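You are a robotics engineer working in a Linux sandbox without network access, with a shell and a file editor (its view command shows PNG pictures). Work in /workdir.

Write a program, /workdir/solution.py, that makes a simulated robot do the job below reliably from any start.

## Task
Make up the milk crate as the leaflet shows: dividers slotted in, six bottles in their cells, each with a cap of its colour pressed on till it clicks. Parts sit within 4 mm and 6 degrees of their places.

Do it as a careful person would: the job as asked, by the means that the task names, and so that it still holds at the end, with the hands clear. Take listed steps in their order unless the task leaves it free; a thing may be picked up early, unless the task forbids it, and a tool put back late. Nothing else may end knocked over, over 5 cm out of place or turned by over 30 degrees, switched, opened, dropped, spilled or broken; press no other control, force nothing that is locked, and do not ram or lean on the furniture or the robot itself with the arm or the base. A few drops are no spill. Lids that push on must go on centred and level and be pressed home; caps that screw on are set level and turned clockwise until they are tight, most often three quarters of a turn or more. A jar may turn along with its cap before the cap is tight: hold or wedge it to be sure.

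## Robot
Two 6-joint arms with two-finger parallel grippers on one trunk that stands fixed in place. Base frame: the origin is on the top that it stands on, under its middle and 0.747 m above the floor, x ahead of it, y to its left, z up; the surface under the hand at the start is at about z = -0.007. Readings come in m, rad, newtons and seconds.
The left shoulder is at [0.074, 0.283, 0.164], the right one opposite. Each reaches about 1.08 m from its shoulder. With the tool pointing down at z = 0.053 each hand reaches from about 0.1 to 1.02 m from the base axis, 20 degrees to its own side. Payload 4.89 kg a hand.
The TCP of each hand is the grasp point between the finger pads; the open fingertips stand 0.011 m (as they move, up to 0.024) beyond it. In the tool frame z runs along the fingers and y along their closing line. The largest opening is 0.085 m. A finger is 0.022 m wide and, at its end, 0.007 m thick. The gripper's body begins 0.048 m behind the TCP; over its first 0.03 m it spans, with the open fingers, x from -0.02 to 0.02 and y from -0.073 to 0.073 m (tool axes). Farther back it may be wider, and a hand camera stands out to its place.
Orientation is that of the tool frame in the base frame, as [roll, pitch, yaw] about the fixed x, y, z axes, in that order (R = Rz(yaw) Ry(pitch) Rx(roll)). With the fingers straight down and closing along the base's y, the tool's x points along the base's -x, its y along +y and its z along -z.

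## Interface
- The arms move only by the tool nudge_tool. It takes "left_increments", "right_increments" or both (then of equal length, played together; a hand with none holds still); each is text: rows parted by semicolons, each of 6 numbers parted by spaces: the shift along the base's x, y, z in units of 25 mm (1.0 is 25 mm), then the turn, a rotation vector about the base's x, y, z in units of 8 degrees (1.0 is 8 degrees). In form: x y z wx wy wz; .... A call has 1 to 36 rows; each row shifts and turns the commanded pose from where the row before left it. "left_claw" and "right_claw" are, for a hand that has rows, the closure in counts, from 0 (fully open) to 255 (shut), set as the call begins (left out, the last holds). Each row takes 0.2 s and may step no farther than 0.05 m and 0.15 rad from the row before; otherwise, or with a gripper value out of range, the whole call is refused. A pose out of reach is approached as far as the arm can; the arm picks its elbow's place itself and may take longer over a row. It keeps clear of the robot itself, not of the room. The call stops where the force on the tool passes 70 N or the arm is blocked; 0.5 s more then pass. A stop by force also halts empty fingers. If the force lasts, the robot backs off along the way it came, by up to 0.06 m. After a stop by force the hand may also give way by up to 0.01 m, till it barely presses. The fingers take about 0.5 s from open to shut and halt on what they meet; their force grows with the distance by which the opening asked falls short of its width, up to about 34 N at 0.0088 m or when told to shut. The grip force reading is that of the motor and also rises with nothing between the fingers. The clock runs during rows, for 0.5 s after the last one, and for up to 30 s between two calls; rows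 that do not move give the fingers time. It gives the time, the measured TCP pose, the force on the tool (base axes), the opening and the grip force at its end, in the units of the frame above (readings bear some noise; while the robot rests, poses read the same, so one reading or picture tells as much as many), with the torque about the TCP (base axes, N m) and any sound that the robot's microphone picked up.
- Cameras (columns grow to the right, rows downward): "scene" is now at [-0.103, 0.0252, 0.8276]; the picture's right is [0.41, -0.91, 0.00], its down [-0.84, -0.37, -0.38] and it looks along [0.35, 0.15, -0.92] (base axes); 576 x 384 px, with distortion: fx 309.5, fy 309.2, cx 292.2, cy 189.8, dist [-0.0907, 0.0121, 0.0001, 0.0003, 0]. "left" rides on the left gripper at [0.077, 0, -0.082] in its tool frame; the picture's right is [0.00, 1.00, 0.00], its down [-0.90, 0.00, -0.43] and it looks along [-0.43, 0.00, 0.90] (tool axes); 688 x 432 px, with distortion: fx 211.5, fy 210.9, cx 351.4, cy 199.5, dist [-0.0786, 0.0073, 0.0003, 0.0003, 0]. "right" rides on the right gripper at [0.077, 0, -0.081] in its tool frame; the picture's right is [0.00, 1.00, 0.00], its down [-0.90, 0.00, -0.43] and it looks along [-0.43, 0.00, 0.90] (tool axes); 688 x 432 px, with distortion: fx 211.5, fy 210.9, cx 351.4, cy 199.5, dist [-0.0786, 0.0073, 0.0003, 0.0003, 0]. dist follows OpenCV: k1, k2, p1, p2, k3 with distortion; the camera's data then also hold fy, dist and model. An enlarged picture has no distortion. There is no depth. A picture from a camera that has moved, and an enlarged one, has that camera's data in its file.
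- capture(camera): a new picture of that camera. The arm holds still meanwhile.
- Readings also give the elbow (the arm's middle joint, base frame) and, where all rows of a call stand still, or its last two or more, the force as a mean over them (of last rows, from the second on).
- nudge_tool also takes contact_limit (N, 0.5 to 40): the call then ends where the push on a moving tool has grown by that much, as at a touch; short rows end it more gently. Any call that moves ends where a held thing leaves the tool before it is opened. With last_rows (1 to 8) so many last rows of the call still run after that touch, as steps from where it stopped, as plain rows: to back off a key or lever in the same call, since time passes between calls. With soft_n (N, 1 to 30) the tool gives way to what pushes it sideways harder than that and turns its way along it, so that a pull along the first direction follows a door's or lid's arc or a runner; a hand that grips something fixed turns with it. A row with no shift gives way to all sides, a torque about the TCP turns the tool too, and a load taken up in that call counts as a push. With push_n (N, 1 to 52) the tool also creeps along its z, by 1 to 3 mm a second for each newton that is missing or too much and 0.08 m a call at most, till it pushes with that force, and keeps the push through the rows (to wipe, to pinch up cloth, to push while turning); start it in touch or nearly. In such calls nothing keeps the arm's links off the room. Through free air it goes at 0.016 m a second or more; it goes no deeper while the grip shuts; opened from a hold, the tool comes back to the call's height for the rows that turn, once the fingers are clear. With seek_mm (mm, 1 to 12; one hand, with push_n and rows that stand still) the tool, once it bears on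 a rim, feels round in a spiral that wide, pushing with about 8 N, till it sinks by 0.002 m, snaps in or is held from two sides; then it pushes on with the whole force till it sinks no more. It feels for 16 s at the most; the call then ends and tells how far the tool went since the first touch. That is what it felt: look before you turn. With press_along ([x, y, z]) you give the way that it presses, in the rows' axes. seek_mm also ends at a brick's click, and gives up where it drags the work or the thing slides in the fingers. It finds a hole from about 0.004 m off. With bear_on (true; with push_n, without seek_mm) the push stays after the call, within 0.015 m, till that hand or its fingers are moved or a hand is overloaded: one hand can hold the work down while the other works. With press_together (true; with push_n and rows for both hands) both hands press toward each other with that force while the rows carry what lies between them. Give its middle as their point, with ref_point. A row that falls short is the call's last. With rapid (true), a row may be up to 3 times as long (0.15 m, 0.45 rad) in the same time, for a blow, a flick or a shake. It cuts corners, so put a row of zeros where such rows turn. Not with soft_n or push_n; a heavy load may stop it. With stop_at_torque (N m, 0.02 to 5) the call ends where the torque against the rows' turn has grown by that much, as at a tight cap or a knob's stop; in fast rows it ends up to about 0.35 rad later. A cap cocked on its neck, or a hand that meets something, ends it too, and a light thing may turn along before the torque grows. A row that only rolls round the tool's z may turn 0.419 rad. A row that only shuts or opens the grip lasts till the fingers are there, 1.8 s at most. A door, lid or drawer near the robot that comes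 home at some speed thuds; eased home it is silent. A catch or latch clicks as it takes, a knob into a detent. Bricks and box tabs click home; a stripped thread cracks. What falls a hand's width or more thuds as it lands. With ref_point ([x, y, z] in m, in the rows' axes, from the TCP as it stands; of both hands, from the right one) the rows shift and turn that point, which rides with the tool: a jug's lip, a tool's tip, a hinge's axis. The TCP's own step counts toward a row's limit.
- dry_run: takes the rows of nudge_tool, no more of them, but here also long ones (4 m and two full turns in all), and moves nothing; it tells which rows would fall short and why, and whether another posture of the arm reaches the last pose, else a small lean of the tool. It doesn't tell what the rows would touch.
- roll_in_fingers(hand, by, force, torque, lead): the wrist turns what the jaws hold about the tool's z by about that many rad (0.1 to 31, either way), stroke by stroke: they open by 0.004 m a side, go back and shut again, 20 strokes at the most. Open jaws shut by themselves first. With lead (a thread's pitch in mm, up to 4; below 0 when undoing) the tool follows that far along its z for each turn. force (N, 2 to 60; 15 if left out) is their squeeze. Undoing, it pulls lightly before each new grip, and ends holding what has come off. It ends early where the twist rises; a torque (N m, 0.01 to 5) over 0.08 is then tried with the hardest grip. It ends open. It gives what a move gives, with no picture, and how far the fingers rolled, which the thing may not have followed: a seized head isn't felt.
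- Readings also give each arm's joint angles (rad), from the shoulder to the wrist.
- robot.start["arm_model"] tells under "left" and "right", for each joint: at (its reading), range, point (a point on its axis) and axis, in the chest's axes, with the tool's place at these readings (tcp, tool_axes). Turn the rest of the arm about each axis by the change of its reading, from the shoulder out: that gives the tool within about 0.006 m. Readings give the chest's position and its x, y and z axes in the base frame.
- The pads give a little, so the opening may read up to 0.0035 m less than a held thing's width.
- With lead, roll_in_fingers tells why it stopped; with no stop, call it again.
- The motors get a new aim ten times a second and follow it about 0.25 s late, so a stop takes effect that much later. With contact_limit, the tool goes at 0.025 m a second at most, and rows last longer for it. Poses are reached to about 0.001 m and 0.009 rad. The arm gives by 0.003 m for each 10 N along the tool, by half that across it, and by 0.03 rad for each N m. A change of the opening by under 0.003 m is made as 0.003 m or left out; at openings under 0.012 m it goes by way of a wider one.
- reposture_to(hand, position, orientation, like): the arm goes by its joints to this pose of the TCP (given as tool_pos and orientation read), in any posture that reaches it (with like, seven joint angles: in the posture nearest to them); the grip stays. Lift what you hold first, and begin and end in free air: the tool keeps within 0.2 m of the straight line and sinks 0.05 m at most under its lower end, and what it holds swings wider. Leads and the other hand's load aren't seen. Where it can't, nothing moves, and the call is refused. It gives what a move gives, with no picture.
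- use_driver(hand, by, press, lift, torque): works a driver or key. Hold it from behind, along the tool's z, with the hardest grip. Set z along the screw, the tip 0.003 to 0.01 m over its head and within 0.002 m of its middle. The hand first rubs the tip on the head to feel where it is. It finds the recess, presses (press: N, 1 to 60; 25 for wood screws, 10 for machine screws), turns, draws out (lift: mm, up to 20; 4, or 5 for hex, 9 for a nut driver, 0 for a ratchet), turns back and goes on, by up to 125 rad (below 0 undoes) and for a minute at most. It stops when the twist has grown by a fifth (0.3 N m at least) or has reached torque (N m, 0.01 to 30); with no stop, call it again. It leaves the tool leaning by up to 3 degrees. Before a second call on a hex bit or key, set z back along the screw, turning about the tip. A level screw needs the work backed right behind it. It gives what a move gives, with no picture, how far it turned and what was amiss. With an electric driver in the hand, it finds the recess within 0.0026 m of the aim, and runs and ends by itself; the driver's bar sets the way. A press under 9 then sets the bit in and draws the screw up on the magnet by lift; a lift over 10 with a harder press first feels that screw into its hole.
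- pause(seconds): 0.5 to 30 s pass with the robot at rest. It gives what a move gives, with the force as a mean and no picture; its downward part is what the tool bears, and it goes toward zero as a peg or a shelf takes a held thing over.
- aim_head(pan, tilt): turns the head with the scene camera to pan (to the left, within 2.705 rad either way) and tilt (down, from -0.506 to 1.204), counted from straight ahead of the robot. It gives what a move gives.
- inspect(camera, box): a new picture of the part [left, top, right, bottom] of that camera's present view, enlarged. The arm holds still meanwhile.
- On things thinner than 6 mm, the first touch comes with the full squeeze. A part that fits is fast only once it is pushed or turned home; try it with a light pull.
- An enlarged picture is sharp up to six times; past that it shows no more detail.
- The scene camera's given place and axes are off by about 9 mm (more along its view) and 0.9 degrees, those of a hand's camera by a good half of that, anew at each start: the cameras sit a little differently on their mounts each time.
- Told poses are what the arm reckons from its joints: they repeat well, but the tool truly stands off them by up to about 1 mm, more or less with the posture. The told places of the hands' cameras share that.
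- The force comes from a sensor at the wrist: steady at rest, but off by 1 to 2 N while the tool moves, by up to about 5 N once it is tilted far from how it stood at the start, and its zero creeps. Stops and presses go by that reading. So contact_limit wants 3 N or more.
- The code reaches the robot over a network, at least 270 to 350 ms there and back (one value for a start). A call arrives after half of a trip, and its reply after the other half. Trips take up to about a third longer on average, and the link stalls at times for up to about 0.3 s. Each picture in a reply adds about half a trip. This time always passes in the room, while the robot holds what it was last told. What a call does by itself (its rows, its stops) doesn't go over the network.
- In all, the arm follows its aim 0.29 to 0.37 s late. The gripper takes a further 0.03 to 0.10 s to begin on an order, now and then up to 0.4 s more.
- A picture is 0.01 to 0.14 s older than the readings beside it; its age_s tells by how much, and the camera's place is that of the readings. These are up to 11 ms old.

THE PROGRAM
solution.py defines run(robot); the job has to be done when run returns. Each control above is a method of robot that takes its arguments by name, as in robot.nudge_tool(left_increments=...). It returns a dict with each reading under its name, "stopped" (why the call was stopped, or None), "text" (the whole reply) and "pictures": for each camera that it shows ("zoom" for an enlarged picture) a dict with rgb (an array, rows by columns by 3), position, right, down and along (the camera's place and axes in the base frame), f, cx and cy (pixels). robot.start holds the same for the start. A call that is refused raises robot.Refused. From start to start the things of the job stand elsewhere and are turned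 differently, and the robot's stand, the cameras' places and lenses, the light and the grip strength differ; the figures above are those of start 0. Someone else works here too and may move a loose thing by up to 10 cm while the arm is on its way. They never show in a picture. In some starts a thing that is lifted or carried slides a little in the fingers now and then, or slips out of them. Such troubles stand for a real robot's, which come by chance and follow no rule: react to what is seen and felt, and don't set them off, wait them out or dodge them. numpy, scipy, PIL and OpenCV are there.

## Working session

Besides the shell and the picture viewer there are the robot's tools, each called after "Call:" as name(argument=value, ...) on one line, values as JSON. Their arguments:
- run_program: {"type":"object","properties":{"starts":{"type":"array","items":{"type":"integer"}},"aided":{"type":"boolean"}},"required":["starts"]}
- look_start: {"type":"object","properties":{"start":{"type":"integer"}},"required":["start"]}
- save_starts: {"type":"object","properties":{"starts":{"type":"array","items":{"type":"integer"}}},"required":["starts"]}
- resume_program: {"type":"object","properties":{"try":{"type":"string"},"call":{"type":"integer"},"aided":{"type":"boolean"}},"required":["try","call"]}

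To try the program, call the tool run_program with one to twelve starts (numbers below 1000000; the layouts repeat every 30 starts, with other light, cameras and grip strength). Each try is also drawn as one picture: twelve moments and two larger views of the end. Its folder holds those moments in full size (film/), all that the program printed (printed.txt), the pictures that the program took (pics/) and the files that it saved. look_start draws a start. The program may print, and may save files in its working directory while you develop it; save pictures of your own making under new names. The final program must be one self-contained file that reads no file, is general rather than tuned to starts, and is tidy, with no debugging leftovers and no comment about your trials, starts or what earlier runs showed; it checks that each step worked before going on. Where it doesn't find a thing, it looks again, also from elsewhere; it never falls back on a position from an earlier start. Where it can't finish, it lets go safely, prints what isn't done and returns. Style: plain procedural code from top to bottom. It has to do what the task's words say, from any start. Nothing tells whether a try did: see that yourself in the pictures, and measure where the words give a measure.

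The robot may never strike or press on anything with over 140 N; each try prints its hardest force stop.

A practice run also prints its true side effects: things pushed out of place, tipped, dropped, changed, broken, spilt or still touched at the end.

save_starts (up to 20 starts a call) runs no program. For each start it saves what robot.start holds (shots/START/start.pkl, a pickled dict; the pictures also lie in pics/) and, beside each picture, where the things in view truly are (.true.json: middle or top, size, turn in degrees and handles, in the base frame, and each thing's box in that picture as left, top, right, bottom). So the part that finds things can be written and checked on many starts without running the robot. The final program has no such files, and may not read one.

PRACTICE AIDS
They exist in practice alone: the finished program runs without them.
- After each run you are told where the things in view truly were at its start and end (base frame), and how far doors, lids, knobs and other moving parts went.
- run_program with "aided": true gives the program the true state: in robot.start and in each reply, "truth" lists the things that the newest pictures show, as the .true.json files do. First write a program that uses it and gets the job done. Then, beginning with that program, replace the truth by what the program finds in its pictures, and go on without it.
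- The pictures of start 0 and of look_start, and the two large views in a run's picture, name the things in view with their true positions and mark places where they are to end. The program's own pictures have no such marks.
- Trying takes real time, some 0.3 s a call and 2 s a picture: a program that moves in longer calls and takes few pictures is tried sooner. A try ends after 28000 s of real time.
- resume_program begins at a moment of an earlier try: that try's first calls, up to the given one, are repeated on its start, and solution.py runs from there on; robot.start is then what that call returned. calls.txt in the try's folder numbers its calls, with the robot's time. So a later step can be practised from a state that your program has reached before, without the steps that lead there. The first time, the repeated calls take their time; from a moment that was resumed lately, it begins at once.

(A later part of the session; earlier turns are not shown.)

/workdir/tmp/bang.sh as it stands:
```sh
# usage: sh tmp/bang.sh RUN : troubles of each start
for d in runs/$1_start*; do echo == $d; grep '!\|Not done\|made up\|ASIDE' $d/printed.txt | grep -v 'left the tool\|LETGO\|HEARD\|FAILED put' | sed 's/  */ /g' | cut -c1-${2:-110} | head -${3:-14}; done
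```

```bash
cd /workdir && sh tmp/bang.sh 043 && cat mk.sh && wc -l dev/p*.py && ls runs | tail -20
```

```text
== runs/043_start12
 462.1 #248 --- green bottle left cost 0.8 [0.163 0.38 0.027] -> [ 0.24 0.18 -0.001] ASIDE cpu 61
 661.1 #354 !FAILED pinch [0.0159, 0.0661]
 662.8 #355 !SEARCH ['cap']
 687.2 #370 !FAILED take [0.0847, 0.0847]
The crate is made up.
== runs/043_start3015
 482.6 #253 !DRAW ('right', 0.056, 0.4, array([0.09, 0.05, 0. ]))
 510.5 #267 --- red bottle left cost 1.0 [0.147 0.202 0.019] -> [ 0.22 -0.02 -0.009] ASIDE cpu 63
The crate is made up.
== runs/043_start3061
 438.6 #226 --- red bottle left cost 0.0 [0.269 0.237 0.028] -> [0.28 0.22 0. ] ASIDE cpu 60
 522.4 #268 --- green bottle left cost 2.0 [0.105 0.156 0.028] -> [0.42 0.36 0. ] ASIDE cpu 63
The crate is made up.
== runs/043_start3064
 469.2 #248 --- red bottle left cost 0.0 [-0.107 0.402 0.021] -> [ 0.38 0.36 -0.007] ASIDE cpu 64
The crate is made up.
== runs/043_start3066
 455.0 #248 --- blue bottle left cost 0.0 [0.164 0.316 0.019] -> [ 0.38 0.06 -0.009] ASIDE cpu 60
The crate is made up.
== runs/043_start3195
 143.6 #65 !SEARCH []
 186.6 #91 !BOARD True 6 [ 0.438 -0.137 0.048] 39 err -0.8 -0.0 -0.2 yaw -4.3 tilt 40
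 186.6 #91 --- long divider right cost 2.3 !MAKESHIFT 0.072 [ 0.461 -0.131 0.019] -> [0. 0. 0.008] cpu 62
 577.5 #291 !DRAW ('right', 0.056, 0.4, array([0. , 0.1, 0. ]))
 609.0 #305 --- red bottle left cost 0.0 [0.004 0.233 0.025] -> [ 0.36 0.34 -0.003] ASIDE cpu 80
The crate is made up.
== runs/043_start3225
 467.4 #250 !DRAW ('right', 0.056, 0.4, array([0. , 0.1, 0. ]))
 498.4 #264 --- red bottle left cost 0.0 [0.057 0.22 0.022] -> [ 0.22 -0.02 -0.006] ASIDE cpu 62
The crate is made up.
cd /workdir; cat dev/p?_*.py "$@" > solution.py; python -c "exec(open('solution.py').read())"
   12 dev/p0_head.py
  110 dev/p1_arm.py
  112 dev/p2_things.py
  155 dev/p3_plan.py
   99 dev/p4_move.py
  176 dev/p5_see.py
  259 dev/p6_find.py
  222 dev/p7_grip.py
  128 dev/p8_survey.py
  336 dev/p9_handle.py
   89 dev/pa_main.py
 1698 total
039_start260
040_start270
040_start271
040_start276
040_start281
040_start282
040_start284
040_start285
040_start286
040_start287
040_start289
040_start290
040_start291
043_start12
043_start3015
043_start3061
043_start3064
043_start3066
043_start3195
043_start3225
```

```bash
cd /workdir && sh mk.sh && sed -n 1,490p solution.py
```

```text
"""Makes up the milk crate: slots the dividers in, stands the bottles in their cells and presses the caps on."""
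import itertools
from collections import Counter
from types import SimpleNamespace

import cv2
import numpy as np
from scipy import ndimage
from scipy.optimize import least_squares
from scipy.sparse.csgraph import dijkstra
from scipy.spatial.transform import Rotation

# ---------------------------------------------------------------- the arms' geometry

HANDS = ("left", "right")
OTHER = {"left": "right", "right": "left"}
MIRROR = {"left": np.array([1.0, -1.0, 1.0]), "right": np.ones(3)}  # the left arm mirrors the right one
UP = np.array([0.0, 0.0, 1.0])
SHOULDER = np.array([0.06, -0.42, 0.164])  # where the right arm's first two axes cross
UPPER_ARM, FOREARM, SIDESTEP, WRIST, HAND = 0.425, 0.392, 0.134, 0.1, 0.242
JOINT_LOW = np.array([-2.9, -1.6, 0.25, -1.1, 0.35, -3.0])
JOINT_HIGH = np.array([2.9, 1.9, 2.8, 4.7, 2.8, 3.0])
FULL_GAP = 0.085


def unit(v):
    return v / np.maximum(np.linalg.norm(v, axis=-1, keepdims=True), 1e-12)


def turn(rotation_vector):
    return Rotation.from_rotvec(rotation_vector).as_matrix()


def turn_between(start, end):
    return Rotation.from_matrix(end @ np.swapaxes(start, -1, -2)).as_rotvec()


def heading(angle):
    return np.array([np.cos(angle), np.sin(angle), 0.0])


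def tool_axes(yaw, tilt=0.0):
    """Fingers down with the camera on the side `yaw`; `tilt` swings the fingertips toward that side."""
    x = heading(yaw)
    return np.stack([x, np.cross(-UP, x), -UP], 1) @ turn([0.0, tilt, 0.0])


def forward(hand, joints):
    """TCP, tool axes and the links as capsules (start, end, radius) for one or many sets of joint angles."""
    q1, q2, q3, q4, q5, q6 = np.moveaxis(np.asarray(joints, float), -1, 0)[..., None]
    out = np.concatenate([np.cos(q1), np.sin(q1), 0 * q1], -1)
    side = np.concatenate([-np.sin(q1), np.cos(q1), 0 * q1], -1)
    pitch = q2 + q3 - q4 + np.pi / 2
    upper, fore, wrist, hang = (np.sin(a) * out + np.cos(a) * UP for a in (q2, q2 + q3, pitch, pitch + np.pi / 2))
    z = hang * np.sin(q5) + side * np.cos(q5)
    x = -wrist * np.cos(q6) - np.cross(z, wrist) * np.sin(q6)
    shoulder = SHOULDER + 0 * out
    elbow = shoulder + UPPER_ARM * upper
    cuff = elbow + FOREARM * fore
    knuckle = cuff + SIDESTEP * side + WRIST * wrist
    links = [(shoulder - 0.15 * UP, shoulder + 0.01 * side, 0.076),
             (shoulder + 0.138 * side - 0.004 * upper, elbow + 0.138 * side, 0.081),
             (elbow + 0.007 * side, cuff + 0.007 * side, 0.06),
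             (cuff, cuff + 0.127 * side, 0.05),
             (knuckle - 0.1 * wrist, knuckle, 0.05),
             (knuckle, knuckle + 0.14 * z, 0.046)]
    m = MIRROR[hand]
    x, z = x * m, z * m
    return knuckle * m + HAND * z, np.stack([x, np.cross(z, x), z], -1), [(a * m, b * m, r) for a, b, r in links]


def inverse(hand, position, axes):
    """Joint angles (elbow up, wrist outward) for one or many poses; NaN where the pose is out of reach."""
    m = MIRROR[hand]
    x, z = axes[..., 0] * m, axes[..., 2] * m
    knuckle = position * m - HAND * z - SHOULDER
    with np.errstate(invalid="ignore", divide="ignore"):
        q1 = np.arctan2(knuckle[..., 1], knuckle[..., 0])
        q1 = q1 - np.arcsin(SIDESTEP / np.hypot(knuckle[..., 0], knuckle[..., 1]))
        q1 = (q1 + np.pi) % (2 * np.pi) - np.pi
        out = np.stack([np.cos(q1), np.sin(q1), 0 * q1], -1)
        side = np.cross(UP, out)
        q5 = np.arccos(np.sum(z * side, -1))
        wrist = unit(np.cross(z, side))
        cuff = knuckle - WRIST * wrist
        reach, rise = np.sum(cuff * out, -1), cuff[..., 2]
        q3 = np.arccos((reach ** 2 + rise ** 2 - UPPER_ARM ** 2 - FOREARM ** 2) / (2 * UPPER_ARM * FOREARM))
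        q2 = np.arctan2(reach, rise) - np.arctan2(FOREARM * np.sin(q3), UPPER_ARM + FOREARM * np.cos(q3))
        q4 = q2 + q3 + np.arctan2(wrist[..., 2], np.sum(wrist * out, -1))
        q6 = np.arctan2(-np.sum(x * np.cross(z, wrist), -1), -np.sum(x * wrist, -1))
    return np.stack([q1, q2, q3, q4, q5, q6], -1)


def claw_count(gap):
    return int(round(255 * (1 - np.clip(gap / FULL_GAP, 0, 1))))


def tip_length(gap):
    """How far the fingertips stand beyond the TCP: the linkage pushes them out as it closes."""
    return float(np.sqrt(0.057 ** 2 - (gap / 2 - 0.005) ** 2) - 0.032)


def hand_balls(gap):
    """The fingers, their linkage and the camera as balls (x, y, z, radius) in the tool frame."""
    tip, y = tip_length(gap), gap / 2
    balls = [(0.08, 0, -0.092, 0.022), (0.05, 0, -0.1, 0.012)]
    for s in (-1, 1):
        for x in (-0.0075, 0.0, 0.0075):
            balls += [(x, s * (y + 0.004), tip - 0.004, 0.004), (x, s * (y + 0.005), tip - 0.014, 0.005),
                      (x, s * (y + 0.007), tip - 0.026, 0.007)]
        for x in (-0.009, 0.009):
            balls += [(x, s * (y + 0.011), tip - 0.044, 0.01), (x, s * (y + 0.024), tip - 0.052, 0.01),
                      (x, s * (y / 2 + 0.038), tip / 2 - 0.068, 0.012), (x, s * (y / 3 + 0.043), -0.08, 0.014)]
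    return np.array(balls)


def segment_distance(points, start, end):
    along, offset = end - start, points - start
    share = np.clip(np.sum(offset * along, -1) / np.maximum(np.sum(along * along, -1), 1e-12), 0, 1)
    return np.linalg.norm(offset - share[..., None] * along, axis=-1)


# ---------------------------------------------------------------- the things of the job
# A thing is a record with a kind, a colour and a pose. Its frame lies in the middle of its foot, z up, x along it.

CRATE = np.array([0.204, 0.14, 0.066])
WALL = 0.008  # the crate's walls and floor, and the rack's floor
CELL = 0.064
BOARDS = {"long divider": np.array([0.186, 0.004, 0.074]), "short divider": np.array([0.122, 0.004, 0.074])}
RACK_PITCH = 0.045
BOTTLE_RADIUS, BOTTLE_HEIGHT, NECK_RADIUS = 0.028, 0.146, 0.018
CAP_RADIUS, CAP_HEIGHT = 0.022, 0.014
LEVEL, ON_ITS_SIDE, UPSIDE_DOWN = turn(np.outer([0, np.pi / 2, np.pi], [1, 0, 0]))
HALF_CIRCLE = turn(np.outer(np.arange(12) * np.pi / 12, UP))


def block(size, foot=0.0, ahead=0.0):
    return False, np.array([0.0, ahead, foot + size[2] / 2]), LEVEL, np.array(size) / 2


def drum(radius, foot, top):
    return True, np.array([0.0, 0.0, (foot + top) / 2]), LEVEL, np.array([radius, radius, (top - foot) / 2])


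def sheet(width, length, across, up):
    """A patch of the leaflet, which leans back from its foot line."""
    axes = turn([np.pi / 3, 0.0, 0.0])
    return False, axes @ [across, up, 0.0], axes, np.array([width, length, 0.002]) / 2


# What each kind fills, as solids (is round, middle, axes, half sizes).
SOLIDS = {
    "crate": [block(CRATE)],
    "rack": [block([0.12, 0.12, 0.024])],
    "leaflet": [sheet(0.42, 0.305, 0.0, 0.152), block([0.42, 0.19, 0.02], ahead=0.11),
                block([1.6, 0.5, 0.28], ahead=0.53)],  # with its foot, and the laden counter behind it
    "long divider": [block(BOARDS["long divider"])],
    "short divider": [block(BOARDS["short divider"])],
    "bottle": [drum(BOTTLE_RADIUS, 0, 0.105), drum(0.023, 0.105, 0.12), drum(NECK_RADIUS, 0.12, BOTTLE_HEIGHT)],
    "cap": [drum(CAP_RADIUS, 0, CAP_HEIGHT)],
}
MAST = [
    drum(0.046, 0.0, 0.075),
    block([0.18, 0.046, 0.025], 0.075),
    (True, np.array([-0.0875, 0.0, 0.45]), turn([0.0, -0.245, 0.0]), np.array([0.02, 0.02, 0.37])),
    (False, np.array([-0.13, 0.0, 0.84]), LEVEL, np.array([0.08, 0.1, 0.07])),
]
BASE_PLATES = [(False, np.array([0.06, y, 0.0]), LEVEL, np.array([0.09, 0.09, 0.004])) for y in (-0.42, 0.42)]


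def new_thing(kind, position, axes=LEVEL, colour="wood", home=None):
    """`home` is the rack or the crate, where the thing stands in one. It is `done` once checked at its place."""
    return SimpleNamespace(kind=kind, colour=colour, position=np.array(position, float), axes=axes, home=home,
                           done=False)


def yaw_of(axes):
    return np.arctan2(axes[1, 0], axes[0, 0])


def is_upright(thing):
    return thing.axes[2, 2] > 0.9


def is_lying_bottle(thing):
    return thing.kind == "bottle" and not is_upright(thing)


def is_fallen_board(thing):
    return thing.kind in BOARDS and thing.home is None


def without(things, thing):
    return [other for other in things if other is not thing]


def in_base(thing, points):
    return thing.position + np.asarray(points) @ thing.axes.T


def middle_of(thing):
    return in_base(thing, SOLIDS[thing.kind][0][1])


def solids_of(things):
    return [(is_round, in_base(thing, middle), thing.axes @ axes, half)
            for thing in things for is_round, middle, axes, half in SOLIDS[thing.kind]]


def solid_distance(points, solids):
    """The distance from each point to the nearest of the solids (below zero inside)."""
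    nearest = np.full(points.shape[:-1], 9.0)
    for is_round, middle, axes, half in solids:
        x, y, z = np.moveaxis(np.abs((points - middle) @ axes), -1, 0)
        beyond = [np.hypot(x, y) - half[0], z - half[2]] if is_round else [x - half[0], y - half[1], z - half[2]]
        outside = np.sqrt(sum(np.maximum(b, 0) ** 2 for b in beyond))
        nearest = np.minimum(nearest, outside + np.minimum(np.max(beyond, 0), 0))
    return nearest


def load_balls(kind, hold):
    """A thing that is held at this pose in the tool frame, as balls (x, y, z, radius)."""
    if kind in BOARDS:
        half = BOARDS[kind][0] / 2 - 0.003
        balls = [(x, 0, z, 0.003) for x in np.linspace(-half, half, 9) for z in (0.003, 0.037, 0.071)]
    elif kind == "bottle":
        balls = [(0, 0, z, BOTTLE_RADIUS) for z in (0.028, 0.05, 0.07, 0.09)] + [(0, 0, 0.13, 0.02)]
        balls += [(*(0.022 * heading(a) + 0.006 * UP), 0.006) for a in np.arange(8) * np.pi / 4]
    else:
        balls = [(*(0.015 * heading(a) + 0.007 * UP), 0.007) for a in np.arange(8) * np.pi / 4]
    balls = np.array(balls)
    return np.c_[in_base(hold, balls[:, :3]), balls[:, 3]]


# ---------------------------------------------------------------- planning free ways

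BALLS_PER_LINK = (0, 10, 9, 4, 3, 6)
LINK_OF_BALL = np.repeat(np.arange(6), BALLS_PER_LINK)
TRAVEL_MARGIN, SHOULDER_MARGIN, ROBOT_MARGIN = 0.025, 0.006, 0.011


def arm_balls(hand, joints, tool_balls):
    """Middles (poses, balls, 3) and radii of the balls that cover the arm and what rides on its tool."""
    position, axes, links = forward(hand, np.atleast_2d(joints))
    middles = [a + (b - a) * t for (a, b, _), n in zip(links, BALLS_PER_LINK) for t in np.linspace(0, 1, n)]
    riding = position[:, None] + tool_balls[:, :3] @ np.swapaxes(axes, 1, 2)
    radii = np.r_[np.repeat([r for _, _, r in links], BALLS_PER_LINK), tool_balls[:, 3]]
    return np.concatenate([np.stack(middles, 1), riding], 1), radii, links


def room_left(hand, joints, tool_balls, solids, floor):
    """For each pose and ball: the room to the solids and the floor, and the room to spare to the robot itself."""
    middles, radii, links = arm_balls(hand, joints, tool_balls)
    link = np.r_[LINK_OF_BALL, np.full(len(tool_balls), 6)]
    room = np.minimum(solid_distance(middles, solids + BASE_PLATES), middles[..., 2] - floor)
    foot, top, radius = forward(OTHER[hand], np.zeros(6))[2][0]
    spare = np.minimum(segment_distance(middles, foot, top) - radius - 0.025, solid_distance(middles, MAST) - 0.02)
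    for own, first in ((0, 3), (1, 4), (2, 6)):
        start, end, radius = links[own]
        distance = segment_distance(middles[:, link >= first], start[:, None], end[:, None]) - radius - ROBOT_MARGIN
        spare[:, link >= first] = np.minimum(spare[:, link >= first], distance)
    return room - radii, spare - radii


def within_limits(joints):
    """Whether the joints are inside their ranges, with the wrist well out from the shoulder's axis."""
    q2, q3, q4 = joints[..., 1], joints[..., 2], joints[..., 3]
    reach = UPPER_ARM * np.sin(q2) + FOREARM * np.sin(q2 + q3) + WRIST * np.cos(q2 + q3 - q4)
    return np.all((joints > JOINT_LOW) & (joints < JOINT_HIGH), -1) & (reach > 0.07)


def arms_apart(hand, middles, radii, other_joints):
    """The room to spare between the balls of one arm, in each of its poses, and the other arm."""
    position, axes, links = forward(OTHER[hand], other_joints)
    links = links[1:] + [(position + axes @ [0.02, 0, -0.08], position - 0.045 * axes[:, 2], 0.115)]
    return np.min([(segment_distance(middles, a, b) - r - radii).min(-1) for a, b, r in links], 0) - ROBOT_MARGIN


def fill_in(corners, step):
    """Joint angles along straight legs between the corners, at most `step` apart."""
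    legs = [np.linspace(a, b, int(np.abs(b - a).max() / step) + 2)[1:] for a, b in zip(corners, corners[1:])]
    return np.concatenate([[corners[0]]] + legs)


def swing_range(hand, swing, solids):
    """How far the first joint can turn either way from `swing`: the shoulder sweeps lower than a bottle's top."""
    swings = swing + np.outer([-1, 1], np.arange(0, 6, 0.02))
    shoulder, _, radius = forward(hand, swings[..., None] * np.eye(6)[0])[2][1]
    room = solid_distance(shoulder, solids) - radius
    steps = np.cumprod(room >= min(SHOULDER_MARGIN, room[0, 0] - 0.001), axis=1).sum(1) - 1
    return swings[0, steps[0]] - 0.01, swings[1, steps[1]] + 0.01


def find_route(job, hand, start, goal, tool_balls, solids, other_joints=None):
    """Corners of a free way in joint angles, or None. No ball needs more room than it has at the two ends."""
    def slack(joints):
        room, spare = room_left(hand, joints, tool_balls, solids, job.table)
        room[:, :2] += TRAVEL_MARGIN - SHOULDER_MARGIN + 0.003
        columns = [room - TRAVEL_MARGIN, spare]
        if other_joints is not None:
            columns.append(arms_apart(hand, *arm_balls(hand, joints, tool_balls)[:2], other_joints)[:, None])
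        return np.concatenate(columns, 1)

    def free(joints):
        level = forward(hand, joints)[1][:, 2] @ axes[0, 2] > least_level
        return level & np.all(slack(joints) >= allowed, 1)

    least, most = swing_range(hand, start[0], solids)
    if not least <= goal[0] <= most:
        return None
    ends = np.array([start, goal])
    positions, axes, _ = forward(hand, ends)
    allowed = np.minimum(slack(ends).min(0) - 0.002, 0)
    keeps_level = len(tool_balls) > len(hand_balls(0)) and axes[0, 2] @ axes[1, 2] > 0.98
    least_level = 0.95 if keeps_level else -1.0
    if free(fill_in(ends, 0.03)).all():
        return ends

    chance = np.random.default_rng(0)
    stops = [(p + rise * UP, a) for p, a in zip(positions, axes) for rise in (0.03, 0.07, 0.12, 0.2)]
    stops += [(p - back * a[:, 2], a) for p, a in zip(positions, axes) for back in (0.05, 0.1)]
    for share in chance.uniform(-0.1, 1.1, 150):
        position, between, _ = forward(hand, start + np.clip(share, 0, 1) * (goal - start))
        spin = yaw_of(between) - yaw_of(axes[0]) + chance.normal(0, 0.4)
        stops.append((position + chance.normal([0, 0, 0.1], [0.09, 0.09, 0.07]),
                      turn(spin * UP) @ axes[0] if keeps_level else between))
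    stops = inverse(hand, *map(np.array, zip(*stops)))
    stops = stops[within_limits(stops)]
    corners = np.concatenate([ends, stops[free(stops)][:40] if len(stops) else stops])
    cost = effort(corners[:, None], corners) + 0.15
    checked = set()
    for _ in range(150):
        before = dijkstra(cost, indices=1, return_predecessors=True)[1]
        if before[0] < 0:
            return None
        way = [0]
        while way[-1] != 1:
            way.append(before[way[-1]])
        for leg in zip(way, way[1:]):
            if leg not in checked and not free(fill_in(corners[list(leg)], 0.03)).all():
                cost[leg] = cost[leg[::-1]] = np.inf
                break
            checked.add(leg)
        else:
            return corners[way]
    return None


def effort(start, goal):
    return np.linalg.norm((goal - start) * [1, 1, 1, 0.5, 0.5, 0.35], axis=-1)


def way_aside(job, hand, swept, tool_balls):
    """A route that takes the other arm clear of these poses of `hand`, or as nearly clear as it can get."""
    other, solids = OTHER[hand], solids_of(job.things)
    now = joints_of(job, other)
    middles, radii, _ = arm_balls(hand, swept, tool_balls[::3])
    apart_now = arms_apart(hand, middles, radii, now).min()
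    if apart_now > 0.02:
        return now[None]
    least, most = np.clip(swing_range(other, now[0], solids), -2.0, 1.6)
    rests = [np.array([swing, lean, bend, lean + bend, np.pi / 2, np.clip(now[5], -1.5, 1.5)])
             for swing in np.linspace(least, most, 12)
             for lean, bend in ((-0.45, 1.75), (-0.8, 1.5), (-0.45, 0.9), (0.2, 1.2))]
    apart = np.array([arms_apart(hand, middles, radii, rest).min() for rest in rests])
    merit = np.minimum(apart, 0.05) - 0.005 * effort(np.array(rests), [-0.3, -0.45, 1.75, 1.3, np.pi / 2, 0])
    for index in np.argsort(-merit)[:12]:
        if apart[index] > apart_now + 0.002:
            route = find_route(job, other, now, rests[index], riding_balls(job, other), solids, joints_of(job, hand))
            if route is not None:
                return route
    return now[None]


def plan_way(job, hand, start, poses, tool_balls, solids):
    """Routes for the other arm, out of the way, and for this one, to the first of the poses; or None."""
    route = find_route(job, hand, start, poses[0], tool_balls, solids)
    if route is None:
        return None
    swept = np.concatenate([fill_in(route, 0.1), poses])
    aside = way_aside(job, hand, swept, tool_balls)
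    apart = arms_apart(hand, *arm_balls(hand, swept, tool_balls)[:2], aside[-1])
    if apart[-len(poses):].min() < 0:
        return None
    if apart.min() < 0.005:
        route = find_route(job, hand, start, poses[0], tool_balls, solids, aside[-1])
    return None if route is None else (aside, route)


# ---------------------------------------------------------------- moving


def tool_pose(job, hand):
    angles = job.reading[hand + "_orientation"]
    return np.array(job.reading[hand + "_tool_pos"]), Rotation.from_euler("xyz", angles).as_matrix()


def joints_of(job, hand):
    return inverse(hand, *job.aim[hand])


def finger_gap(job, hand):
    return job.reading[hand + "_finger_gap"]


def held_thing(job, hand):
    """The thing in the hand, with its pose brought up to date."""
    grip, (position, axes) = job.held[hand], tool_pose(job, hand)
    grip.thing.position, grip.thing.axes = position + axes @ grip.hold.position, axes @ grip.hold.axes
    return grip.thing


def riding_balls(job, hand, gap=0.0):
    grip, balls = job.held[hand], hand_balls(max(gap, finger_gap(job, hand)))
    return np.r_[balls, load_balls(grip.thing.kind, grip.hold)] if grip else balls


def play(job, hand, positions, axes, gap=None, **options):
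    """Send the tool through the poses, one a row. Tells whether it got to the last one."""
    if gap is not None:
        options[hand + "_claw"] = claw_count(gap)
    positions = np.concatenate([[job.aim[hand][0]], positions])
    axes = np.concatenate([[job.aim[hand][1]], axes])
    rows = np.c_[np.diff(positions, axis=0) / 0.025, turn_between(axes[:-1], axes[1:]) / np.radians(8)]
    for first in range(0, len(rows), 36):
        text = "; ".join(" ".join(f"{value:.4f}" for value in row) for row in rows[first:first + 36])
        job.reading = job.robot.nudge_tool(**{hand + "_increments": text}, **options)
        job.heard += str(job.reading.get("heard", ""))
        position, now = tool_pose(job, hand)
        if job.reading["stopped"] or "out of reach" in job.reading["text"]:
            job.aim[hand] = position, now
            if "as much as was asked" in job.reading["text"]:
                line = unit(positions[-1] - positions[0])
                job.aim[hand] = positions[0] + line * (line @ (position - positions[0])), axes[-1]
            return False
    job.aim[hand] = positions[-1], axes[-1]
    return True


def glide(job, hand, position, axes=None, step=0.035, **options):
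    """Move the tool in a straight line."""
    start, start_axes = job.aim[hand]
    spin = np.zeros(3) if axes is None else turn_between(start_axes, axes)
    rows = int(max(np.linalg.norm(position - start) / step, np.linalg.norm(spin) / 0.12)) + 1
    shares = np.arange(1, rows + 1)[:, None] / rows
    return play(job, hand, start + shares * (position - start), turn(shares * spin) @ start_axes, **options)


def set_fingers(job, hand, gap, rows=2):
    position, axes = job.aim[hand]
    play(job, hand, [position] * rows, [axes] * rows, gap)


def follow(job, hand, route, gap=None):
    """Drive along a planned route, easing in and out of each leg."""
    if len(route) < 2:
        return True
    joints = []
    for start, end in zip(route, route[1:]):
        fine = np.linspace(start, end, 41)
        positions, axes, _ = forward(hand, fine)
        rows = np.max([np.linalg.norm(np.diff(positions, axis=0), axis=1) / 0.046,
                       np.linalg.norm(turn_between(axes[:-1], axes[1:]), axis=1) / 0.14,
                       np.abs(np.diff(fine, axis=0)).max(1) / 0.2 + 1e-6], 0)
        rows = np.r_[0, np.cumsum(rows)]
        marks = np.cumsum(np.r_[0.5, np.ones(int(rows[-1])), 0.5])
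        joints += [start + share * (end - start)
                   for share in np.interp(marks / marks[-1] * rows[-1], rows, np.linspace(0, 1, 41))]
    arrived = play(job, hand, *forward(hand, np.array(joints))[:2], gap)
    # The commanded pose is never told, so the reckoning of it is drawn toward the readings in free air.
    (aim, aim_axes), (position, axes) = job.aim[hand], tool_pose(job, hand)
    job.aim[hand] = aim + 0.3 * (position - aim), turn(0.3 * turn_between(aim_axes, axes)) @ aim_axes
    return arrived


def travel(job, hand, position, axes, gap=None, then=()):
    """Go by a free way to the pose, with room made for going on to the positions `then`. Tells whether it got there."""
    now, solids, balls = joints_of(job, hand), solids_of(job.things), riding_balls(job, hand, gap or 0)
    poses = inverse(hand, np.array([position, *then]), axes)
    if not within_limits(poses).all():
        return False
    room, spare = room_left(hand, [now, poses[0]], balls, solids, job.table)
    if spare[1].min() < -0.003 or np.any(room[1] < np.minimum(room[0] - 0.002, 0.002)):
        return False
    plan = plan_way(job, hand, now, poses, balls, solids)
    return plan is not None and follow(job, OTHER[hand], plan[0]) and follow(job, hand, plan[1], gap)


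# ---------------------------------------------------------------- pictures
# A view is a picture with its camera's pose. A field tells how well each of its pixels suits a colour.
```

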